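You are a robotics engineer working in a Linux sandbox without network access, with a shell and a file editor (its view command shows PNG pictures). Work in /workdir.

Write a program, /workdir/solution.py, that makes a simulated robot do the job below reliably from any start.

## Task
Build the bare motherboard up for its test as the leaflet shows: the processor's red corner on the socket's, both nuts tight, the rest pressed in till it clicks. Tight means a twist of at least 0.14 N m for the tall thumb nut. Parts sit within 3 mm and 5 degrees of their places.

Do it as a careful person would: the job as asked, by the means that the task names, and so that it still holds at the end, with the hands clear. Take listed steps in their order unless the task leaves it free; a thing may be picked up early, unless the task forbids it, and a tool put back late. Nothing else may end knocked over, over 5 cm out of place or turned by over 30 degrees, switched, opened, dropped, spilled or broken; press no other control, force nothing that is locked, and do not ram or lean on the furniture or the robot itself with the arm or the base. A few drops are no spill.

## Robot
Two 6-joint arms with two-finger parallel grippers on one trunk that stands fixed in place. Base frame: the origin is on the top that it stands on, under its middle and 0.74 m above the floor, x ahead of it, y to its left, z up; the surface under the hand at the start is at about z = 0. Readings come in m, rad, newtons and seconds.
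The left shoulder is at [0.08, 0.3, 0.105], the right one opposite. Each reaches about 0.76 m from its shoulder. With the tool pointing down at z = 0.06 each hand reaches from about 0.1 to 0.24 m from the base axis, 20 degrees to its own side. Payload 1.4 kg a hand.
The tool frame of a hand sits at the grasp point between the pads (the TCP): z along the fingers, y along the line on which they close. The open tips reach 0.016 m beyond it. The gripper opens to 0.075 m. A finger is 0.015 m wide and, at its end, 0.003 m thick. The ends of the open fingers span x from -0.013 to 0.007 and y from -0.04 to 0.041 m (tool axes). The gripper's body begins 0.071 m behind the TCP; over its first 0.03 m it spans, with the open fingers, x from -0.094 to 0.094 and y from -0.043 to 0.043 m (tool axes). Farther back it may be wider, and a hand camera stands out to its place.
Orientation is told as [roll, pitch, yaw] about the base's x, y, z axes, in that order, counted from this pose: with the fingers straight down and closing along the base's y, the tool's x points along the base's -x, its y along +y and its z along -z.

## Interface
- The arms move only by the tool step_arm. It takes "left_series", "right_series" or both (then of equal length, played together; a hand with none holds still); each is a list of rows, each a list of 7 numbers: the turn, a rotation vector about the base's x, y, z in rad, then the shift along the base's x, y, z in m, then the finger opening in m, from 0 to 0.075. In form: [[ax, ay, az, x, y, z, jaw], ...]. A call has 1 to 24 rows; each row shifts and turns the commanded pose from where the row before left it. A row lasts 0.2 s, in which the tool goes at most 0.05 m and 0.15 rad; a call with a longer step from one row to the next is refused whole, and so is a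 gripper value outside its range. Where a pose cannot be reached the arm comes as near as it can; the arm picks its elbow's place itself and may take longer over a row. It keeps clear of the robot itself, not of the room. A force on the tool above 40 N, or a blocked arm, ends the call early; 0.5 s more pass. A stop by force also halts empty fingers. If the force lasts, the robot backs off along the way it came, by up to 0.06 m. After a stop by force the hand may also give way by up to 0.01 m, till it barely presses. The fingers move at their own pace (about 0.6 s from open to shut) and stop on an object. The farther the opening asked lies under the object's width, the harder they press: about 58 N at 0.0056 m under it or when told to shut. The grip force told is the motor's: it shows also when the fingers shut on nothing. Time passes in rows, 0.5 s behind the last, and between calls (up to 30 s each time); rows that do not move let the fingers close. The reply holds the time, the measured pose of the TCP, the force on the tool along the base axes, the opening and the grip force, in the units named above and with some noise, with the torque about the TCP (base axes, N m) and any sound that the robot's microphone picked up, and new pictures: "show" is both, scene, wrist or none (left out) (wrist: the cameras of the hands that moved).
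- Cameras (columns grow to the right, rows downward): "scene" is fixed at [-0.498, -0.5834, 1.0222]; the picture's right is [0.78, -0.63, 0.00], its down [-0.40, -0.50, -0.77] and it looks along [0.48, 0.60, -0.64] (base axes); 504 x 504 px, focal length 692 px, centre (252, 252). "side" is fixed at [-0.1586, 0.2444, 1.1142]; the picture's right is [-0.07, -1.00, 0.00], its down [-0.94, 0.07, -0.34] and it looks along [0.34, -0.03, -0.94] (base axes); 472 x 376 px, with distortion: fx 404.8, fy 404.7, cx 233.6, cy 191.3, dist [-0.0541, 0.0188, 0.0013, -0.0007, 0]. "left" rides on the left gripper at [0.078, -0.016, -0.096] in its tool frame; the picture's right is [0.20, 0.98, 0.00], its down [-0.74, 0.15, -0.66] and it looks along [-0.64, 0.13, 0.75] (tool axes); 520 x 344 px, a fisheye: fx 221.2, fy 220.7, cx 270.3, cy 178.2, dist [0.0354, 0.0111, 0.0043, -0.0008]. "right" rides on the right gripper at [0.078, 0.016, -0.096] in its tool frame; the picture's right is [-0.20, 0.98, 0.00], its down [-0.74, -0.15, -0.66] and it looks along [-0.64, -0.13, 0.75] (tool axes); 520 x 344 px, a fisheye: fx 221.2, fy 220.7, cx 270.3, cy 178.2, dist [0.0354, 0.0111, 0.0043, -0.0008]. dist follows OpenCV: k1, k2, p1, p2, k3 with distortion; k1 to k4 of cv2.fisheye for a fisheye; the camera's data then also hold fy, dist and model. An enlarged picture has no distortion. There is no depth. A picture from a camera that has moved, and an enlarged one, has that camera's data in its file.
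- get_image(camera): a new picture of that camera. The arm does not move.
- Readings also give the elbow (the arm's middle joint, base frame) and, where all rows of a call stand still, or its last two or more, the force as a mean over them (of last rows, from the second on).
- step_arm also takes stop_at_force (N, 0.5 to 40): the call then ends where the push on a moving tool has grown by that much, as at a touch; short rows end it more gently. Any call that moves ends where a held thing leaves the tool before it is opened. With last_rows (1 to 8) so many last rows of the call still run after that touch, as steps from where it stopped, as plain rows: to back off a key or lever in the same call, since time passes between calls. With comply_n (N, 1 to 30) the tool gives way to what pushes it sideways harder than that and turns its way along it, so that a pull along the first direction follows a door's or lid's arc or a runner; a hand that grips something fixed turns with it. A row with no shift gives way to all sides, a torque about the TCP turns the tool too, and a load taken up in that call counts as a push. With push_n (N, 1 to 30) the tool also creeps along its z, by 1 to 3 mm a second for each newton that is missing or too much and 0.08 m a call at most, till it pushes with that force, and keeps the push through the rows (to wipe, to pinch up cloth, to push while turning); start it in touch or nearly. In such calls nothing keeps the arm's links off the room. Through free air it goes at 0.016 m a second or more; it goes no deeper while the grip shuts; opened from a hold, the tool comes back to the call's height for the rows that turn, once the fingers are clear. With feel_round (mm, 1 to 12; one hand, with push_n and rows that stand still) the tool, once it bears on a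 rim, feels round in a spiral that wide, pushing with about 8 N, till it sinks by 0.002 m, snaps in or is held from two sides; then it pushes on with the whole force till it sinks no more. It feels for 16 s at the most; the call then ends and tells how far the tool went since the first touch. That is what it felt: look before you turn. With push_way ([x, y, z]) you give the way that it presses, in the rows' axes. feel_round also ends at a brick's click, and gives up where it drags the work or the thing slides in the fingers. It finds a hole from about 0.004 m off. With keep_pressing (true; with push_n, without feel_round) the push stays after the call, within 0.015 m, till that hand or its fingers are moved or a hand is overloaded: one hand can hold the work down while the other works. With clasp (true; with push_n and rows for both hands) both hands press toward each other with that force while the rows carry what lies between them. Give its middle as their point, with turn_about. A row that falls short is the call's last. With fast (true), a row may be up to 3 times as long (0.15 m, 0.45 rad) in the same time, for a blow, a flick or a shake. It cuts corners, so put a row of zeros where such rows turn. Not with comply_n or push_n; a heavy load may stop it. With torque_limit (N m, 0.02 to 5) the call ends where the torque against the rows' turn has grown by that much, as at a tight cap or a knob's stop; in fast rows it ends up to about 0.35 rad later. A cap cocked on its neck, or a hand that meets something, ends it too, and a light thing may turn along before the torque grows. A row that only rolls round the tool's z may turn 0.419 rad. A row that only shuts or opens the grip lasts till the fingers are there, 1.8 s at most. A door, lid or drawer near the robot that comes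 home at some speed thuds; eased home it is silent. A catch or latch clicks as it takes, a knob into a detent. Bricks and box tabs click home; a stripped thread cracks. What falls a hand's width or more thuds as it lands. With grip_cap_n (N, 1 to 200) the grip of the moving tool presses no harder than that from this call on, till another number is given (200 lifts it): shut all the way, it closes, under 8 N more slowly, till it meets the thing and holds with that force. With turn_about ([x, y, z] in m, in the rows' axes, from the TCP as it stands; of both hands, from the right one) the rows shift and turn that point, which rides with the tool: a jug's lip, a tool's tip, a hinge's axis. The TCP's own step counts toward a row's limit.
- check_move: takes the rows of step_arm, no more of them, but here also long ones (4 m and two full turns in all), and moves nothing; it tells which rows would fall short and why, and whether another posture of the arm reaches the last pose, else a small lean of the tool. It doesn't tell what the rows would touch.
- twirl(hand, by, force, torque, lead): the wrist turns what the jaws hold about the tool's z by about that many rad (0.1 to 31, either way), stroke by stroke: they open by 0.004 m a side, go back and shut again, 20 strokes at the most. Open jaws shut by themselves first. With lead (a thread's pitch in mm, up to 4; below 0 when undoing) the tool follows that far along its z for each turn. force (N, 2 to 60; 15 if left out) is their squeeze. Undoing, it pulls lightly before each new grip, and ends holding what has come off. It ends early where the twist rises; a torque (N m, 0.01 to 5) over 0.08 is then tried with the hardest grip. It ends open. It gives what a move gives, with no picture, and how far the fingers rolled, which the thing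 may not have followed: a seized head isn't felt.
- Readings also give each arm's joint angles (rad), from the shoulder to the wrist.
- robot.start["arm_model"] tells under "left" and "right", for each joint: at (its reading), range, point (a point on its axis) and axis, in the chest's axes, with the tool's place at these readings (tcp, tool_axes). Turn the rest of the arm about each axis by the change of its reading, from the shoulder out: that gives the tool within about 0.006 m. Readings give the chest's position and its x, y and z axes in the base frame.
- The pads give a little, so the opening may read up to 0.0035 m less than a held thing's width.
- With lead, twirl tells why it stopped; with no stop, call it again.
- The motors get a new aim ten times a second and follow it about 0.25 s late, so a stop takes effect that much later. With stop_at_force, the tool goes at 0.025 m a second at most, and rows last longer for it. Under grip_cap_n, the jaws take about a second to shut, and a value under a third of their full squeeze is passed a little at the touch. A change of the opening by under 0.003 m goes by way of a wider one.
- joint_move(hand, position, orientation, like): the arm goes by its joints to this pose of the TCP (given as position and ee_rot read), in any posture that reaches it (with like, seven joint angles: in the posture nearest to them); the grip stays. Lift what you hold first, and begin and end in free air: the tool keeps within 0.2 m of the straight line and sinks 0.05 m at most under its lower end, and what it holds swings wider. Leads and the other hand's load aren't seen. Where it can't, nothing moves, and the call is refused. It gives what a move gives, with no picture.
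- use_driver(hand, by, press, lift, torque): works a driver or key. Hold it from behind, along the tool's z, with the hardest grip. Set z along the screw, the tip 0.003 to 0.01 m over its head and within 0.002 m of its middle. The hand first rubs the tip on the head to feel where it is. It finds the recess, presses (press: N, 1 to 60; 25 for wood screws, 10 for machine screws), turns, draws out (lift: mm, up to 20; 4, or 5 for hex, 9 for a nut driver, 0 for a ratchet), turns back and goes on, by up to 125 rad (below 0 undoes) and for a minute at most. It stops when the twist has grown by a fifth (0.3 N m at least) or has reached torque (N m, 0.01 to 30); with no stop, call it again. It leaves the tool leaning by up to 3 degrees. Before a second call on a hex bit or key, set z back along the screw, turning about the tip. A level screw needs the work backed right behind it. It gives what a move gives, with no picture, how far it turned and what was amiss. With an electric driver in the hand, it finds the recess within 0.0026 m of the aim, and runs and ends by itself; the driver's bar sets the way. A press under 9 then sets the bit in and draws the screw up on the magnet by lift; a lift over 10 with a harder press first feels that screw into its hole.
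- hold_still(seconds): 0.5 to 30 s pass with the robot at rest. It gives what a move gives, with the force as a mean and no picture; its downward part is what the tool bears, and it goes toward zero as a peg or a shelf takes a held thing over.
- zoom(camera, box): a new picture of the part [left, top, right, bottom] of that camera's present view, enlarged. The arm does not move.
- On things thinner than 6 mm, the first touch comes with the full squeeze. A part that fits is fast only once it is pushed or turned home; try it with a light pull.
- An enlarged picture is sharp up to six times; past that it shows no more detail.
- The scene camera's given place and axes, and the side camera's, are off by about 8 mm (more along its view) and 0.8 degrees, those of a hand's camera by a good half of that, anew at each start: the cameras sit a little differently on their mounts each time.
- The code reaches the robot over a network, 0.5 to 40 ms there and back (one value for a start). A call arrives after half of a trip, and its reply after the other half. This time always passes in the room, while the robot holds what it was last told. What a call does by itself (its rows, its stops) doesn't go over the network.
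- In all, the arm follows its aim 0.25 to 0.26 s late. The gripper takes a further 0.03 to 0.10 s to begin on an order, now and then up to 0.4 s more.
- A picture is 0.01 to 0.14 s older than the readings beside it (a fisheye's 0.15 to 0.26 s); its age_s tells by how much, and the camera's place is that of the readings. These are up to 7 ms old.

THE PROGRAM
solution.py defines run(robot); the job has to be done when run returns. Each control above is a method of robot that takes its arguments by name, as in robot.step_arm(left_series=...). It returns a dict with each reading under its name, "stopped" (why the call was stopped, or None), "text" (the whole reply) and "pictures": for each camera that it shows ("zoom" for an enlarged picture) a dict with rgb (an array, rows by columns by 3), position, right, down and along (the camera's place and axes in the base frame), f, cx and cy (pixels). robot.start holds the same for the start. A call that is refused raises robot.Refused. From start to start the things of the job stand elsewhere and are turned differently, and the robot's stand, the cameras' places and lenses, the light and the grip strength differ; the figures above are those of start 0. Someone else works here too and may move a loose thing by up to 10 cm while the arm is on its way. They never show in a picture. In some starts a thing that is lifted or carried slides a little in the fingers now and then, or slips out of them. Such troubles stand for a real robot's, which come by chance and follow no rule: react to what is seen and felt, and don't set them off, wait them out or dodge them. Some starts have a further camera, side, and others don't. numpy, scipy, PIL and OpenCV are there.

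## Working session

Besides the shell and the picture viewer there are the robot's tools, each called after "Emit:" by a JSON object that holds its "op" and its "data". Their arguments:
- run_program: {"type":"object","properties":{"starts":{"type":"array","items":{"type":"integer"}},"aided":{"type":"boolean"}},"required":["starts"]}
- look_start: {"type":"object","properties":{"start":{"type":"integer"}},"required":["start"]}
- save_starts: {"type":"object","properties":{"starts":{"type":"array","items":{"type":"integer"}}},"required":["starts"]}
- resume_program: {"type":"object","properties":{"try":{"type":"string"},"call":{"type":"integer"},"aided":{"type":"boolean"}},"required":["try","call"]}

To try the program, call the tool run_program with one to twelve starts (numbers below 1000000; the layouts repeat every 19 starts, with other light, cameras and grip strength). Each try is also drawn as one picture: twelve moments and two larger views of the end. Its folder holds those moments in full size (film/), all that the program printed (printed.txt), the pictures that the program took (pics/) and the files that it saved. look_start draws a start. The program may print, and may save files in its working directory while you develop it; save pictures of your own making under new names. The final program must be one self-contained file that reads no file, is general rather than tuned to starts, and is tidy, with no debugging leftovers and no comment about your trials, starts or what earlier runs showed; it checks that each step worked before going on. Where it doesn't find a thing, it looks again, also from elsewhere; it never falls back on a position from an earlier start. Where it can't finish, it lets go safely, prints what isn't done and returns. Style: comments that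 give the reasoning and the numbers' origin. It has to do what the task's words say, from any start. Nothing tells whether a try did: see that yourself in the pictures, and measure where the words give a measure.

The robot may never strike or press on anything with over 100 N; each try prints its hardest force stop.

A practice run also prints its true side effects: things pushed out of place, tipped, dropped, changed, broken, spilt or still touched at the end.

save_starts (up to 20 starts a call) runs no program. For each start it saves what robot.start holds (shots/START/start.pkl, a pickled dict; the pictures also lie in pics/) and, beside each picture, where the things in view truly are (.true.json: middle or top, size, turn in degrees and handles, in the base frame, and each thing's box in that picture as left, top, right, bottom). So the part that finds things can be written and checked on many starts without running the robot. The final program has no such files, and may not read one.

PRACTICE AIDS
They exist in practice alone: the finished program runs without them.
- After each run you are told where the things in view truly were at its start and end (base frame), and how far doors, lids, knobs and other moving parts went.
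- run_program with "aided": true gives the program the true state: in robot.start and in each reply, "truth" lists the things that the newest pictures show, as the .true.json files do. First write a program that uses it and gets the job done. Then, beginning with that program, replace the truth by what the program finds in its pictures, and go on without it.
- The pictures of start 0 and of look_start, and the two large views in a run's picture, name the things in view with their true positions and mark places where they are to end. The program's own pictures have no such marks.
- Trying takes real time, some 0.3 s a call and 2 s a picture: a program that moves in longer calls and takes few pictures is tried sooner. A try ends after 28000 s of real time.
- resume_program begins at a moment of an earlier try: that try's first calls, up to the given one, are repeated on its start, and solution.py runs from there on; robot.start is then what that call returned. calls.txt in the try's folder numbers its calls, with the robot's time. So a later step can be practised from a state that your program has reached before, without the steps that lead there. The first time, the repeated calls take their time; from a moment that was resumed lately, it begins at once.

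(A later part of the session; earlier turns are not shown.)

```bash
cd /workdir; cat dev/rec.py dev/ed.py dev/fake.py dev/tfind.py dev/tf.sh; sed -n 1,60p dev/exp1.py
```

```text
"""dev harness: logging robot wrapper + checkpoints"""
import sys,os,pickle,time,glob,traceback; sys.path.insert(0,'/workdir/src'); sys.path.insert(0,'/workdir/dev')
import numpy as np, cv2
np.set_printoptions(precision=1,suppress=True,linewidth=170)
SKIP=('time_s','left_','right_','chest ','left joints allow','right joints allow','truth','stops so far')
class Rec:
    def __init__(s,robot): s._r=robot; s.start=robot.start; s.Refused=robot.Refused; s.n=0; s.f=open('log.txt','w',buffering=1); s.t=0; s.last=robot.start; s.nv=0; s.t0=time.time(); os.makedirs('v',exist_ok=True); s.all=open('replies.pkl','wb')
    def __getattr__(s,name):
        fn=getattr(s._r,name)
        def call(**kw):
            try: r=fn(**kw)
            except s.Refused as e: s.log('REFUSED',name,e); raise
            s.n+=1
            if 'time_s' in r: s.t=r['time_s']; s.last=r
            if 'truth' in r and r['truth']: s.truth=r['truth']
            pickle.dump((name,kw,{k:v for k,v in r.items() if k!='pictures'}),s.all); s.all.flush()
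            extra=[l for l in (r.get('text') or '').split('\n') if l and not l.startswith(SKIP)] if name not in('zoom','get_image') else []
            if extra or r.get('stopped'): s.log('  >',name,{k:v for k,v in kw.items() if 'series' not in k},' | '.join(extra))
            return r
        return call
    def log(s,*a,view=None,thing=None):
        if view is not None:
            s.nv+=1; a=a+('v%d'%s.nv,)
            im=((view.rgb/255)**.7*255).astype(np.uint8)
            if thing is not None:
                for u in view.edges_of(thing[0],thing[1],400)[1]:
                    u=np.round(u).astype(int); im[u[1]:u[1]+2,u[0]:u[0]+2]=(255,0,255)
            cv2.imwrite('v/%d.jpg'%s.nv,im[...,::-1],[1,90]); dump((view,thing),'v/%d.pkl'%s.nv)
        print('#%d t%.0f c%.0f'%(s.n,s.t,time.process_time()),*[round(float(x),2) if isinstance(x,(float,np.floating)) else ([round(float(y),2) for y in x] if isinstance(x,list) and x and isinstance(x[0],float) else x) for x in a],file=s.f)
def _named():
    m=sys.modules.get('f_parts'); d={}
    for k,v in vars(m).items():
        if type(v).__name__ in('Shape','Kind') and k.isupper():
            d[k]=v
            if type(v).__name__=='Kind': d[k+'.shape']=v.shape
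    return d
class P(pickle.Pickler):
    def persistent_id(s,o):
        if isinstance(o,Rec): return 'robot'
        if getattr(o,'__func__',None) is Rec.log: return 'log'
        if type(o).__name__=='View': return ('view',dict(rgb=o.rgb,f=o.f,cx=o.centre[0]+.5,cy=o.centre[1]+.5),o.camera,o.doubt,o.blockers)
        if id(o) in s.ids: return s.ids[id(o)]
        if type(o).__name__=='Shape' and len(o.solids)==4 and abs(o.corners[:,2].max()-.016)<1e-9: return ('fingers',round((o.solids[0].corners[0,1]*1e3+.16)*4)/2)
def dump(o,path):
    with open(path,'wb') as f: p=P(f); p.ids={id(v):k for k,v in _named().items()}; p.dump(o)
class U(pickle.Unpickler):
    def persistent_load(s,k):
        if k=='robot': return s.robot
        if k=='log': return s.robot.log if s.robot else (lambda *a,**k:print(*a))
        if k[0]=='view': import h_edges; return h_edges.View(*k[1:])
        if k[0]=='fingers': return sys.modules['f_parts'].finger_shape(k[1])
        return _named()[k]
def undump(path,robot=None):
    import f_parts
    with open(path,'rb') as f: u=U(f); u.robot=robot; return u.load()
def rundir(a):
    x,y=a.split('_'); return (glob.glob('/workdir/runs/%03d_*start%s'%(int(x),y))+glob.glob('/workdir/runs/%03d_*start%s_*'%(int(x),y)))[0]
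def replies(a):
    out=[]
    with open(rundir(a)+'/replies.pkl','rb') as f:
        while True:
            try: out.append(pickle.load(f))
            except EOFError: return out
def logged(a,pattern):
    import re
    d=rundir(a)
    for l in open(d+'/log.txt'):
        m=re.search(r' v(\d+)$',l)
        if m and re.search(pattern,l): yield (l,)+tuple(undump(d+'/v/%s.pkl'%m[1]))
def sub(path,old,new,count=1):
    path='/workdir/'+path; s=open(path).read(); assert old in s,(path,old); open(path,'w').write(s.replace(old,new,count))
def between(path,a,b,new):
    path='/workdir/'+path; s=open(path).read(); i=s.index(a); j=s.index(b,i) if b else len(s); open(path,'w').write(s[:i]+new+s[j:])
"""kinematic stand-in for the robot, for offline tests of planning and control flow"""
from rec import *
import data
from a_geometry import *
from b_kinematics import read_pose
class Fake:
    class Refused(Exception): pass
    def __init__(s,st):
        s.start=data.start(st); s.T={k:read_pose(s.start,k) for k in('left','right')}; s.op=dict(left=.075,right=.075); s.t=0; s.width=lambda side:0; s.sound=''; s.tw=0
    def reply(s):
        r=dict(time_s=s.t,stopped=None,text=s.sound,pictures={},truth=[dict(name='x')])
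        for k,T in s.T.items():
            r.update({k+'_position':T[:3,3].tolist(),k+'_ee_rot':Rotation.from_matrix(T[:3,:3]@np.diag([-1.,1,-1])).as_euler('xyz').tolist(),k+'_opening':s.op[k],k+'_force':[0,0,0],k+'_torque':[0,0,s.tw],k+'_grasp_force':0,k+'_joint angles':[0]*7})
        return r
    def step_arm(s,**kw):
        for k in s.T:
            for row in kw.get(k+'_series',[]):
                if max(norm(row[:3])/.15,norm(row[3:6])/.05)>(3 if kw.get('fast') else 1): raise s.Refused('row too long %s'%row)
                s.T[k]=nudged(s.T[k],row[:6]); s.t+=.2
                if row[6]>0: s.op[k]=row[6]; setattr(s,k,row[6])
                else: s.op[k]=max(getattr(s,k)-.0058,0)
        s.t+=.5; return s.reply()
    def hold_still(s,seconds): s.t+=seconds+.5; return s.reply()
    def joint_move(s,**kw): return s.reply()
    def zoom(s,camera,box): return dict(pictures=dict(zoom=dict(rgb=np.zeros((520,520,3),np.uint8),f=260/np.tan(min(max(box[2]-box[0],box[3]-box[1])/442*1.1,1.2)),cx=260,cy=260+130)))
import sys; sys.path.insert(0,'/workdir/dev')
from rec import *
from i_search import *
from pcal import crop
np.set_printoptions(precision=2,suppress=True,linewidth=170)
def err(K,F,T):
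    c=[(norm(apply(F,K.shape.middle)-t['at'])/MM,gap_between(F@K.turns,G)[1].min()/DEG,q) for k,G,q,t in T if k is K]
    return min(c) if c else (-1,-1,-1)
if __name__=='__main__':
  ims=[]; stats=[]
  for st in map(int,sys.argv[1:]):
    V,close,T=undump('/workdir/dev/views%d.pkl'%st); t0=time.time(); E=[Evidence(v) for v in V]; t1=time.time(); rng=np.random.default_rng(0); out=[]
    left=[K for K in sorted(KINDS,key=lambda k:(k is BUTTON,-looks(k.shape)[3].mean())) for _ in K.seats]
    def rep(K,s,tag=''):
        e=err(K,s.pose,T); w=sum(x.weigh(K.shape,s.pose[None])[:,0] for x in E); o=w[1]/w[2]; bad=e[0]>5 or e[1]>20
        stats.append((st,tag,K.name,[(err(K,a[0],T),)+a[1:] for a in best_fit.all])); best_fit.all=[]
        if (bad and not (tag and s.worth<.5)) or (not bad and (s.worth<.7 or o<-1)): out.append('%s%s q%.2f o%.1f'%(tag,K.name[:4],s.worth,o)+(' %.0fmm %.0f° r%.1f!!'%e if bad else ''))
    def known(K,F):
        for x in E: x.explain(np.where(x.paint([(K.shape,F)])<0,-1,len(COLOURS)-1))
    for K in KINDS:
        for h in K.holders:
            s=best_fit(E,K.shape,pose(h,rot(np.outer(np.arange(4)*np.pi/2,Z))),spread(.02,.0007)); rep(K,s,'H')
            if s.worth>.6: left.remove(K); known(K,s.pose)
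    for K in left:
            s=seek(E,K,rng); F=s.pose
            if F is None: out.append(K.name+' NONE'); continue
            rep(K,s)
            if err(K,F,T)[0]>5 or err(K,F,T)[1]>20:
                e=max(E,key=lambda e:e.weigh(K.shape,F[None])[0,0]); im=crop(e.view,K.shape,F,200,pad=40); cv2.putText(im,'%d %s %s'%(st,K.name[:4],(F[:3,3]*1e3).astype(int)),(0,12),0,.4,(255,0,0)); ims.append(im)
            known(K,F)
    print(st,'%.0f %.0f'%(t1-t0,time.time()-t1),'; '.join(out))
  pickle.dump(ims,open('/tmp/ims%s.pkl'%sys.argv[1],'wb')); pickle.dump(stats,open('/tmp/stats%s.pkl'%sys.argv[1],'wb'))
cd /workdir; export OMP_NUM_THREADS=1; (python3 dev/tfind.py 0 1 2 3 5 6 7 > /tmp/o1 2>&1 &  python3 dev/tfind.py 8 10 11 12 13 17 >/tmp/o2 2>&1; wait)
python3 -c "
import pickle,numpy as np,cv2
ims=sum((pickle.load(open('/tmp/ims%d.pkl'%k,'rb')) for k in (0,8)),[])
if ims: ims+=[0*ims[0]]*(-len(ims)%7); cv2.imwrite('/tmp/m.png',np.vstack([np.hstack(ims[k:k+7]) for k in range(0,len(ims),7)])[...,::-1])"
import os; os.environ['OMP_NUM_THREADS']='1'
from rec import *
from m_handle import *
from tposes import NAMES
from cal_parts import hyps
from pcal import truth,board_at
np.set_printoptions(precision=1,suppress=True,linewidth=170)
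def begin(robot,st):
    b=Bench(robot); b.log=robot.log; b.set_base(pose(-board_at(st))); L,R=b.arms
    R.slide(nudged(R.aim,[0,-.35,0,0,0,.11]),.03); L.slide(shifted(L.aim,.02*Z))
    for a in (R,L):
        a.travel(np.r_[a.q[0]*.5,Arm.RESTING[1:]]); e=a.calibration.eye; ok=a.find_fingers(); b.log('fingers',a.side,ok,step_between(e,a.calibration.eye)/MM)
    b.survey=[]
    for a in (L,R):
        b.calibrate(a); c=a.calibration
        b.log('cal',len(c.sights),np.abs([step_between(c.camera(q,k)@inv(C),np.eye(4)) for q,k,C,_ in c.sights]).mean(0)/MM)
        tiles=[(x,y) for k,y in enumerate((-290,-110,70,230,390)) for x in (-150,90)[::1-2*(k%2)]]
        for x,y in (tiles if a is L else tiles[::-1]):
            t=np.array([x,y,12])*MM
            if (apply(inv(b.base),t)[1]>-.03)!=(a is L): continue
            pts=t+np.array([(u,v,0) for u in np.linspace(-.12,.12,5) for v in np.linspace(-.1,.1,5)]); eyes=[]
            for k in range(2):
                q,cost=a.viewpoint(pts,.27,eyes)
                if q is None: b.log('no view',x,y); continue
                a.travel(q); v=a.view(pts); eyes.append(v.eye); b.log('survey',x,y,cost,view=v)
        a.travel(Arm.RESTING)
    return b
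def inspect(b,th,t):
    at=t['at']; pts=around(at,th.shape.radius*1.2+.012); V=[]
    a=min(b.arms,key=lambda a:norm(apply(b.base,a.linkage.foot)-at))
    b.other(a).travel(Arm.RESTING)
    for k in range(2):
        q,c=a.viewpoint(pts,.16,[v.eye for v in V],[th]); a.travel(q); V.append(a.view(pts,th))
    Rs,sd=hyps(t); c=[]
    for R in Rs:
        F,D,q=measure(V,th.shape,pose(at-R@th.shape.middle,R),carried(spread(sd,.001),-R@th.shape.middle),40); c.append((q.mean(),F,D))
    q,th.pose,th.doubt=max(c,key=lambda x:x[0])
    for v in V: b.log('inspect',th.name,q,(apply(th.pose,th.shape.middle)-at)/MM,view=v,thing=(th.shape,th.pose))
def where(b,a,goal,tag):
    r=b.robot.last
    b.log(tag,step_between(goal,a.tool@a.hold)/MM,'F',r[a.side+'_force'],'op',a.opening/MM); pickle.dump((a.side,a.linkage.solve(a.aim)[0],a.q,a.linkage.chain(a.q),r[a.side+'_torque'],r[a.side+'_force']),open('stiff.pkl','ab'))
def do(b,th,t,seat):
    inspect(b,th,t)
    chain=plan_grips(b,th,seat,np.zeros((2,len(th.kind.grips[0]))))
    b.log('plan',b.plan_cost,[(h,a.side,int(g)) for h,a,g,f in chain])
    for how,a,g,F in chain:
        if how!='hand': 
            if not b.other(a).load: b.other(a).travel(Arm.RESTING)
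        if how=='pick': pick(a,th,g)
        if how=='hand': hand_over(b.other(a),a,th,g,F)
        if how=='rest':
            h=[x for x in b.arms if x.load][0]; h.travel(h.posture(shifted(F,.02*Z)@inv(h.hold))); h.settle(shifted(F,.003*Z)@inv(h.hold),within=(2*MM,2*MM,MM)); h.glide(shifted(h.tool,-.004*Z),2*MM); let_go(h); th.pose=F; th.doubt=spread(.02,.002)
            if h is not a: h.travel(Arm.RESTING)
            pick(a,th,g)
        if how=='seat':
            goal=hover(a,F); where(b,a,goal,'hover'); dump((b,th,goal),'ck_%d_hover.pkl'%b.robot.n)
            pt=a.hold[:3,3]; n0=b.clicks
            def level(): return shifted(goal,max(th.pose[2,3]-goal[2,3],-3*MM)*Z)@inv(a.hold)
            a.slide(shifted(a.aim,-(th.kind.entry-th.kind.drop+4*MM)*Z),2.5*MM); where(b,a,goal,'down')
            if th.kind is not FRAME:
```

```bash
cd /workdir; cat dev/exp4.py; cat dev/mkviews.py; cat /tmp/t3.py; ls dev runs | head -80; cat dev/pcal.py | head -40
```

```text
import os; os.environ['OMP_NUM_THREADS']='1'
from rec import *
from m_handle import *
def mapping(robot,b,a):
    rng=np.random.default_rng(len(a.side)); L=a.linkage; out=[]
    b.arms[1].slide(shifted(b.arms[1].aim,.03*Z))
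    for x in b.arms: x.follow([Arm.RESTING])
    q0=L.solve(a.aim)[0]; t0=time.time()
    while len(out)<N and time.time()-t0<600:
        ang=rng.uniform(-1.5,1.5); r=rng.uniform(.03,.16); mast=rng.random()<.25
        p=np.r_[(np.zeros(2) if mast else L.foot[:2])+r*np.array([np.cos(ang),np.sin(ang)]),rng.uniform(.02,.15)]
        T=pose(p,rot(rng.normal(size=3)*[.35,.35,0])@rot(Z*rng.uniform(-3.2,3.2))@np.diag([-1.,1,-1])); q,ok=L.solve(T)
        if not ok or L.room(q)<.03: continue
        jaw=rng.choice([.02,.06]); n=1
        Ts=np.concatenate([[a.aim],L.tool(np.linspace(q0,q,5)[1:])])
        rows=[[*map(float,s),float(jaw)] for s in step_between(Ts[:-1],Ts[1:])]
        try: r=robot._r.check_move(**{a.side+'_series':rows})
        except robot.Refused as e: continue
        out.append((q,jaw,r['text'].split('\ntruth')[0][:400]))
    pickle.dump((a.side,out),open('map.pkl','wb'))
N=1500
def run(robot):
    st=int(os.getcwd().split('start')[-1].split('_')[0]); robot=Rec(robot); b=Bench(robot); b.log=robot.log; L,R=b.arms; pics=[]
    if st in (11,13): return mapping(robot,b,b.arms[st==13])
    def pic(tag):
        b.wait(); im=cv2.resize(robot.zoom(camera='right',box=[120,30,400,310])['pictures']['zoom']['rgb'],(260,260)); cv2.putText(im,tag,(2,250),0,.6,(255,255,0),2); pics.append(im)
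        b.log(tag,R.read[:3,3]/MM,robot.last['right_force'],[np.array(t['centre'])/MM for t in getattr(robot,'truth',[]) if 'shirt' in t['name']]); cv2.imwrite('strip.png',np.hstack(pics)[...,::-1])
    A=R.aim; tip=pose((0,-.039,0)); o=.075
    def at(turn,shift): return nudged(A@tip,np.r_[turn,shift])@inv(tip)
    def shake(row,n=4):
        row=np.array(row,float); b.call('step_arm',right_series=[[*map(float,s*row),o] for s in (1,-1)*n],fast=True)
    if st==4:
        R.slide(at([0,-.5,0],[-.04,0,.19]),.04); pic('19')
        R.slide(at([0,-.75,0],[-.04,0,.27]),.04); pic('27')
        R.slide(at([0,-1,0],[-.04,0,.35]),.04); pic('35')
        shake([0,0,0,0,0,-.1]); pic('shake')
        R.slide(at([0,-.3,0],[0,0,.08]),.03); pic('back')
    if st==14:
        R.slide(at([0,-.4,0],[0,0,.13]),.04); shake([0,0,0,0,0,-.1]); pic('z')
        shake([0,0,0,0,.07,0]); pic('y'); shake([0,0,0,-.07,0,0]); pic('x'); shake([0,0,.44,0,0,0]); pic('roll')
    if st==15:
        R.slide(at([0,0,0],[0,0,.045]),.04); R.slide(at([0,0,1.8],[-.03,0,.045]),.04); pic('tw+')
        R.slide(at([0,0,0],[-.03,0,.045]),.04); R.slide(at([0,0,-1.8],[-.03,0,.045]),.04); pic('tw-'); R.slide(at([0,0,0],[0,0,.045]),.04); R.slide(at([0,-.4,0],[0,0,.13]),.04); pic('up')
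        for k in range(2): R.set_jaw(0); R.set_jaw(o)
        pic('shut')
    if st==23:
        R.slide(at([0,-1.3,0],[0.03,0,.02]),.04); R.slide(at([0,-1.3,0],[0.03,0,.14]),.04); pic('y-')
        R.slide(at([0,-1.3,0],[-.1,0,.14]),.04); pic('back'); R.slide(at([0,0,0],[0,0,.04]),.04)
        R.slide(at([0,.5,0],[-.06,0,.02]),.04); R.slide(at([0,0,0],[.07,0,.02]),.04);  pic('y+')
    if st==34:
        R.slide(at([1.1,0,0],[0,0,.03]),.04); R.slide(at([1.1,0,0],[0,0,.14]),.04); pic('x+'); R.slide(at([0,0,0],[0,0,.04]),.04)
        R.slide(at([-1.1,0,0],[0,0,.03]),.04); R.slide(at([-1.1,0,0],[0,0,.14]),.04); pic('x-'); R.slide(at([0,0,0],[0,0,.04]),.04)
        R.slide(at([0,0,0],[0,0,-.075]),.03); R.slide(at([0,-.4,0],[0,0,.13]),.04); pic('dip')
    if st==33:
        R.slide(at([0,-.4,0],[0,0,.12]),.04); p=apply(R.read,np.array([0,-.039,.016]))+[-.02,.005,-.035]; d=p-L.linkage.foot
        Ts=pose(p,rot(Z*np.arctan2(d[1],d[0]))@rot(np.outer(-np.arange(.6,1.7,.05),Y))@np.diag([-1.,1,-1])); q,ok=L.linkage.solve(Ts); k=np.argmax(ok*L.linkage.room(q)); T=Ts[k]; b.log(k,q[k],ok[k],L.linkage.room(q[k]))
        L.follow([Arm.RESTING,np.r_[q[k,0],Arm.RESTING[1:3],.5,0,0],L.linkage.solve(backed(T,.15))[0]]); L.slide(T,.03); pic('at'); L.set_jaw(0)
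        for k in range(5):
            try: R.slide(nudged(R.aim,[0,-.06,0,0,0,.025]),.0125)
            except Trouble as e: b.log(e); pic('stop'); break
            pic('pull%d'%k)
        L.slide(shifted(L.aim,-.08*Z),.03); L.set_jaw(o); L.slide(backed(shifted(L.aim,.05*Z),.15),.03); pic('end')
"""re-calibrated survey views and true part poses of the run 009 layouts -> dev/survey.pkl"""
import sys; sys.path.insert(0,'/workdir/dev')
from replay import *
from tposes import NAMES
from cal_parts import hyps
from pcal import truth,board_at
np.set_printoptions(precision=1,suppress=True,linewidth=170)
C=undump('/workdir/dev/calchk.pkl'); errs=[]
for run in ['9_%d'%s for s in (0,1,2,3,5,6,7,8,10,11,12,13)]+['8_17']:
    st=int(run[2:]); d=rundir(run); want={int(m[1]):m[2] for m in re.finditer(r'#(\d+) \S+ \S+ (survey|inspect [a-z ]+) .* v(\d+)',open(d+'/log.txt').read())}; cal={}
    for side in ('left','right'):
        o=C[run,side]['cal']; S=C[run,side]['S']; c=cal[side]=Calibration(o.linkage,o.eye); c.told_base=o.told_base
        allS=[(s['q'],s['came'],s['cam'],whitener(2*s['D']+spread(.0015,.00035))) for s in S]
        c.sights=allS[:8]; c.learn(); errs+=[step_between(c.tool(s['q'],s['came']),s['cam']@inv(c.eye)) for s in S[8:] if s['tag'] in('hold','seated','stroke','board')]
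        c.sights=allS; c.learn()
    V=[]; close=[]
    for i,b,a,p in zooms(run):
        if i not in want: continue
        for x in b.arms: x.calibration=cal[x.side]; x.tool=x.calibration.tool(x.q,x.came)
        for t in b.things: t.pose=None
        b.base=pose(-board_at(st))
        cam=a.tool@a.calibration.eye; v=View(p,cam,a.calibration.camera_covariance(a.q,a.came)+spread(.0015,.00035),b.bodies(a)+hand_bodies(a.tool,a.opening)[:2]+a.bodies()[3:4])
        (V if want[i]=='survey' else close).append(v if want[i]=='survey' else (want[i][8:],v))
    T=[]
    for t in truth(st):
        if t['name'] not in NAMES: continue
        K=NAMES[t['name']]; W=sorted([v for v in V if v.holds(v.pixels(t['at']),15) and not v.blocked(t['at'][None]+.003*Z)[0]],key=lambda v:norm(v.eye-t['at'])/v.f)[:3]; Rs,sd=hyps(t); c=[]
        for R in Rs:
            F,D,q=measure(W,K.shape,pose(t['at']-R@K.shape.middle,R),carried(spread(sd,.001),-R@K.shape.middle),10); c.append((q.mean() if len(q) else 0,F))
        q,F=max(c,key=lambda x:x[0]); T.append((K,F,q,t))
    dump((V,close,T),'/workdir/dev/views%d.pkl'%st)
print(np.percentile(np.abs(errs),[50,90,100],axis=0)*1e3)
import sys,os; sys.path.insert(0,'/workdir/dev'); os.makedirs('/tmp/f_start%s'%sys.argv[1],exist_ok=True); os.chdir('/tmp/f_start%s'%sys.argv[1])
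import exp2,exp1,m_handle,j_arm,h_edges
from fake import *
fe=lambda view,shape,guess,doubt,*a,**k:(guess,doubt*.01,.9)
for m in (exp1,exp2,m_handle,j_arm,h_edges): m.fit_edges=fe
exp2.run(Fake(int(sys.argv[1])))
dev:
__pycache__
board0.pkl
board1.pkl
cal_board.py
cal_board2.py
cal_finger.py
cal_parts.py
cal_station.py
calchk.pkl
calchk.py
calml.py
collect.py
collect2.py
collect3.py
colours.pkl
colours.py
colours2.py
data.py
ed.py
evshow.py
exp1.py
exp2.py
exp3.py
exp4.py
fake.py
fit0.py
hand1.py
intr.py
js.py
kin.pkl
kinfit.py
kinfit2.py
kinx.pkl
mapchk.py
matz.py
mkviews.py
mont.py
mv.py
pcal.py
poses004.pkl
poses004.py
poses005.pkl
poses005.py
rec.py
rect1.py
rect2.py
rect3.py
rect4.py
replay.py
rp.py
sfm.pkl
sfm.py
show_truth.py
t_kin.py
tf.sh
tfind.py
tposes.py
v1.py
views0.pkl
views1.pkl
views10.pkl
views11.pkl
views12.pkl
views13.pkl
views17.pkl
views2.pkl
views3.pkl
views5.pkl
views6.pkl
views7.pkl
views8.pkl

runs:
002_start0
003_start0
003_start1
003_start2
003_start3
004_start0
from data import *
from h_edges import *
import json,glob
class Par(dict):
    def __call__(s,n,v): return s.setdefault(n,float(v))
def draw(v,m,F,scale=1,gamma=.6,im=None,col=(255,0,255)):
    if im is None: im=cv2.resize(((v.rgb/255)**gamma*255).astype(np.uint8),None,fx=scale,fy=scale,interpolation=cv2.INTER_CUBIC)
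    for u in v.edges_of(m,F,1500)[1]:
        u=np.round((u+.5)*scale-.5).astype(int); im[u[1]:u[1]+1+(scale>1),u[0]:u[0]+1+(scale>1)]=col
    return im
def crop(v,m,F,size=400,gamma=.6,pad=12,over=True):
    uv=v.pixels(apply(F,m.corners)); c=(uv.min(0)+uv.max(0))/2; h=min((uv.max(0)-uv.min(0)).max()/2+pad,330); s=size/(2*h)
    A=np.array([[s,0,-(c[0]-h)*s],[0,s,-(c[1]-h)*s]]); im=cv2.warpAffine(((v.rgb/255)**gamma*255).astype(np.uint8),A,(size,size),flags=cv2.INTER_CUBIC)
    if over:
      for u in v.edges_of(m,F,500)[1]:
        u=np.round(u*s+A[:,2]-.5).astype(int)
        if u.min()>=0: im[u[1]:u[1]+2,u[0]:u[0]+2]=(255,0,255)
    return im
def bary(m):
    out=np.zeros((len(m.edge_points),len(m.corners))); o=0
    for k,s in enumerate(m.solids):
        ii=np.flatnonzero(m.edge_solids==k); d=s.corners[None]-m.edge_points[ii,None]; t=dot(d,m.edge_ways[ii,None]); off=norm(d-t[...,None]*m.edge_ways[ii,None])
        a=np.where(t<0,off,9).argmin(1); b=np.where(t>0,off,9).argmin(1); r=np.arange(len(ii)); f=-t[r,a]/(t[r,b]-t[r,a])
        out[ii,o+a]=1-f; out[ii,o+b]=f; o+=len(s.corners)
    return out
def pcal(make,p,items,spacing=.6,rounds=(12,8,6,4,4,3,3),prior=2.,most=700,doubt=None,minq=.3):
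    """items: [view, frame, (args)]; frames are refitted"""
    doubt=spread(.02,.002) if doubt is None else doubt
    keys=sorted({tuple(it[2:]) for it in items}); [make(p,*k) for k in keys]; names=list(p); p0=np.array([p[n] for n in names]); F0=[it[1] for it in items]
    for R in rounds:
        H=np.zeros((len(names),)*2); b=np.zeros(len(names)); qs=[]
        for key in keys:
            m=Shape(make(p,*key),spacing); W=bary(m); D=[]
            for n in names:
                p2=Par(p); p2[n]+=.01; D.append(W@(np.concatenate([s.corners for s in make(p2,*key)])-m.corners)/.01)
            D=np.stack(D,-1)
            for it,f0 in zip(items,F0):
                if tuple(it[2:])!=key: continue
                v=it[0]; it[1],_,q=fit_edges(v,m,it[1],doubt*.1,tries=0,most=most); F=it[1]; qs.append(q)
                idx,uv,nrm,J=v.edges_of(m,F,most)
```

```bash
cd /workdir; cat dev/mapchk.py; python3 dev/show_truth.py | head -40 | cut -c1-260; ls runs | tail -40 | tr '\n' ' '; df -h /workdir | tail -1
```

```text
import sys; sys.path.insert(0,'/workdir/dev')
from fake import *
from m_handle import *
import collections
b=Bench(Fake(11)); D=[]
for st in (11,13):
    side,out=pickle.load(open('/workdir/runs/014_start%d/map.pkl'%st,'rb')); a=b.arms[side=='right']; a.calibration.values=np.zeros(36)
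    for q,jaw,t in out:
        why='ok' if 'every row' in t else re.sub(r'[\d.]+','N',re.search(r'\(row \d+: ([^;]*)',t)[1]); D.append((a,q,jaw,why,t))
if __name__=='__main__':
    print(collections.Counter(d[3] for d in D)); print([d[4] for d in D if 'body' in d[3]][:2])
    rows=[]
    for a,q,jaw,why,t in D:
        if why!='ok' and 'body' not in why and 'itself' not in why: continue
        rows.append((why!='ok',a.clearance(q,jaw,[],.06),a.clearance(q,jaw,[(FOOT,pose(a.linkage.foot))],.06),a.clearance(q,jaw,[(MAST,np.eye(4))],.06)))
    R=np.array(rows); R[:,1:]*=1e3; bins=[-99,-30,-20,-10,-5,0,5,10,15,20,30,40,59,99]; print(bins)
    for n,m,k in (('self',(R[:,1]<=R[:,2])&(R[:,1]<=R[:,3]),1),('foot',(R[:,2]<R[:,1])&(R[:,2]<R[:,3]),2),('mast',R[:,3]<R[:,2],3)):
        print(n,' '.join('%d/%d'%x for x in zip(np.histogram(R[m&(R[:,0]>0),k],bins)[0],np.histogram(R[m,k],bins)[0])))
['cpu', 'frm', 'cool', 'mem', 'boot'] (mm rel. to board centre; x,y,z,yaw,tilt)
0 B(330,275) cpu[-115 -178 27 -90 0] frm[-47 -268 23 -90 0] cool[30 -268 28 -90 0] mem[139 -245 31 -90 3] mem[97 -245 31 -90 3] boot[115 172 35 -90 0] 
1 B(330,75) cpu[-115 -178 27 -90 0] frm[-47 -268 23 -90 0] cool[30 -268 28 -90 0] mem[139 -245 31 -90 3] mem[97 -245 31 -90 3] boot[115 172 35 -90 0] 
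2 B(330,75) cpu[-115 -178 27 -90 0] frm[-47 -268 23 -90 0] cool[30 -268 28 -90 0] mem[139 -245 31 -90 3] mem[97 -245 31 -90 3] boot[115 172 35 -90 0] 
3 B(330,75) cpu[-115 -178 27 -90 0] frm[-47 -268 23 -90 0] cool[-178 -273 19 109 10] mem[139 -245 31 -90 3] mem[97 -245 31 -90 3] boot[115 172 35 -90 0] 
4 B(330,175) cpu[-115 -178 27 -90 0] frm[-47 -268 23 -90 0] cool[-183 -308 16 -88 0] mem[139 -245 31 -90 3] mem[97 -245 31 -90 3] boot[115 172 35 -90 0] 
5 B(330,75) cpu[-115 -178 27 -90 0] frm[-47 -268 23 -90 0] cool[211 -300 16 -107 0] mem[139 -245 31 -90 3] mem[97 -245 31 -90 3] boot[115 172 35 -90 0] 
6 B(330,75) cpu[-115 -178 27 -90 0] frm[-47 -268 23 -90 0] cool[30 -268 28 -90 0] mem[139 -245 31 -90 3] mem[97 -245 31 -90 3] boot[115 172 35 -90 0] 
7 B(280,-75) cpu[-115 -178 27 -90 0] frm[-47 -268 23 -90 0] cool[30 -268 28 -90 0] mem[139 -245 31 -90 3] mem[97 -245 31 -90 3] boot[115 172 35 -90 0] 
8 B(330,75) cpu[-115 -178 27 -90 0] frm[-47 -268 23 -90 0] cool[30 -268 28 -90 0] mem[139 -245 31 -90 3] mem[97 -245 31 -90 3] boot[115 172 35 -90 0] 
9 B(330,275) cpu[-115 -178 27 -90 0] frm[-47 -268 23 -90 0] cool[30 -268 28 -90 0] mem[139 -245 31 -90 3] mem[97 -245 31 -90 3] boot[115 172 35 -90 0] 
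10 B(330,275) cpu[-115 -178 27 -90 0] frm[-47 -268 23 -90 0] cool[30 -268 28 -90 0] mem[139 -245 31 -90 3] mem[97 -245 31 -90 3] boot[115 172 35 -90 0] 
11 B(330,-25) cpu[-115 -178 27 -90 0] frm[-47 -268 23 -90 0] cool[30 -268 28 -90 0] mem[139 -245 31 -90 3] mem[97 -245 31 -90 3] boot[115 172 35 -90 0] 
12 B(330,125) cpu[-115 -178 27 -90 0] frm[-47 -268 23 -90 0] cool[30 -268 28 -90 0] mem[139 -245 31 -90 3] mem[97 -245 31 -90 3] boot[115 172 35 -90 0] 
13 B(330,-25) cpu[-115 -178 27 -90 0] frm[-47 -268 23 -90 0] cool[30 -268 28 -90 0] mem[139 -245 31 -90 3] mem[97 -245 31 -90 3] boot[115 172 35 -90 0] 
14 B(330,175) cpu[-115 -178 27 -90 0] frm[-47 -268 23 -90 0] cool[30 -268 28 -90 0] mem[139 -245 31 -90 3] mem[97 -245 31 -90 3] boot[115 172 35 -90 0] 
15 B(330,175) cpu[-115 -178 27 -90 0] frm[-47 -268 23 -90 0] cool[-205 -283 16 -62 0] mem[139 -245 31 -90 3] mem[97 -245 31 -90 3] boot[115 172 35 -90 0] 
16 B(330,-25) cpu[-115 -178 27 -90 0] frm[-47 -268 23 -90 0] cool[30 -268 28 -90 0] mem[139 -245 31 -90 3] mem[97 -245 31 -90 3] boot[115 172 35 -90 0] 
17 B(330,125) cpu[-115 -178 27 -90 0] frm[-47 -268 23 -90 0] cool[30 -268 28 -90 0] mem[139 -245 31 -90 3] mem[97 -245 31 -90 3] boot[115 172 35 -90 0] 
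18 B(330,75) cpu[-115 -178 27 -90 0] frm[-47 -268 23 -90 0] cool[30 -268 28 -90 0] mem[139 -245 31 -90 3] mem[97 -245 31 -90 3] boot[115 172 35 -90 0] 
['nut', 'fan', 'sq', 'lng'] (mm rel. to board centre; x,y,z,yaw,tilt)
0 B(330,275) nut[-191 -133 19 41 0] nut[-204 -183 19 -109 0] fan[-170 -305 15 94 17] sq[-6 387 9 48 0] lng[63 393 11 114 0] 
1 B(330,75) nut[-180 12 19 -119 0] nut[-170 -232 19 -167 0] fan[-173 -344 15 171 16] sq[-4 352 15 82 27] lng[-46 288 23 -17 0] 
2 B(330,75) nut[-174 -300 19 145 0] nut[-238 101 7 80 82] fan[-182 -179 14 -143 11] sq[-52 241 21 0 0] lng[-148 307 23 98 0] 
3 B(330,75) nut[-160 18 19 -115 0] nut[-165 -79 19 -145 0] fan[202 -264 8 -134 0] sq[-175 84 16 -4 90] lng[-175 146 18 171 15] 
4 B(330,175) nut[27 -367 19 -128 0] nut[-181 -99 19 -130 0] fan[-186 -189 14 144 11] sq[-164 325 17 -140 25] lng[-81 375 11 -165 0] 
5 B(330,75) nut[147 -119 31 124 0] nut[44 -275 31 -161 0] fan[-177 -213 15 -50 12] sq[-136 30 21 -13 0] lng[-178 261 11 57 0] 
6 B(330,75) nut[30 -345 19 69 0] nut[-47 158 31 134 0] fan[-130 -312 20 -14 0] sq[-140 219 21 144 0] lng[145 106 23 74 0] 
7 B(280,-75) nut[-187 -86 19 119 0] nut[-132 -67 31 14 0] fan[110 -349 16 89 22] sq[-28 179 21 60 0] lng[-118 179 23 -143 0] 
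8 B(330,75) nut[-9 -350 19 36 0] nut[-144 -7 31 -110 0] fan[-144 -355 16 162 15] sq[-190 219 9 104 0] lng[21 348 21 -97 21] 
9 B(330,275) nut[-150 -98 31 50 0] nut[-142 -247 31 -28 0] fan[-139 -319 20 -175 0] sq[-134 33 21 -168 0] lng[-22 364 17 94 14] 
10 B(330,275) nut[-171 -326 19 123 0] nut[-143 -106 31 32 0] fan[-196 -201 8 -133 0] sq[124 347 18 -129 28] lng[55 325 23 -51 0] 
11 B(330,-25) nut[157 -14 31 47 0] nut[63 -146 31 -40 0] fan[-173 -128 15 121 13] sq[193 251 9 38 0] lng[-169 253 11 -77 0] 
12 B(330,125) nut[-124 -346 19 88 0] nut[176 -301 19 131 0] fan[-186 -233 14 -114 11] sq[-153 358 15 124 27] lng[-181 223 17 7 14] 
13 B(330,-25) nut[-174 -22 19 88 0] nut[176 -294 19 174 0] fan[-184 -317 8 -172 0] sq[-169 293 15 177 27] lng[-187 122 11 -20 0] 
14 B(330,175) nut[-214 -203 19 18 0] nut[-153 -109 31 10 0] fan[-148 -304 20 -132 0] sq[-18 313 21 16 0] lng[-9 381 11 -88 0] 
15 B(330,175) nut[59 -239 31 168 0] nut[-12 -152 31 -166 0] fan[-207 -163 8 37 0] sq[130 252 21 155 0] lng[-164 69 20 -166 21] 
16 B(330,-25) nut[150 117 31 -176 0] nut[-170 -54 19 95 0] fan[-120 -356 15 -109 15] sq[-146 -2 21 -67 0] lng[-134 103 23 -115 0] 
17 B(330,125) nut[-208 -195 19 -123 0] nut[123 -153 31 -162 0] fan[-181 -291 14 -104 12] sq[-51 202 21 25 0] lng[-193 168 11 77 0] 
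18 B(330,75) nut[204 -298 19 106 0] nut[-195 61 19 1 0] fan[-200 -159 8 -90 0] sq[-144 331 21 -168 0] lng[-179 15 17 -9 14] 
005_start9 006_start14 006_start15 006_start23 006_start26 006_start33 006_start4 006_start42 006_start7 006_start80 007_start11 007_start9 008_start13 008_start17 008_start6 008_start9 009_start0 009_start1 009_start10 009_start11 009_start12 009_start13 009_start2 009_start3 009_start5 009_start6 009_start7 009_start8 010_start8 011_start8 012_start8 013_start8 014_start11 014_start13 014_start14 014_start15 014_start23 014_start33 014_start34 014_start4 /dev/vda        252G  4.5G   77G   6% /
```

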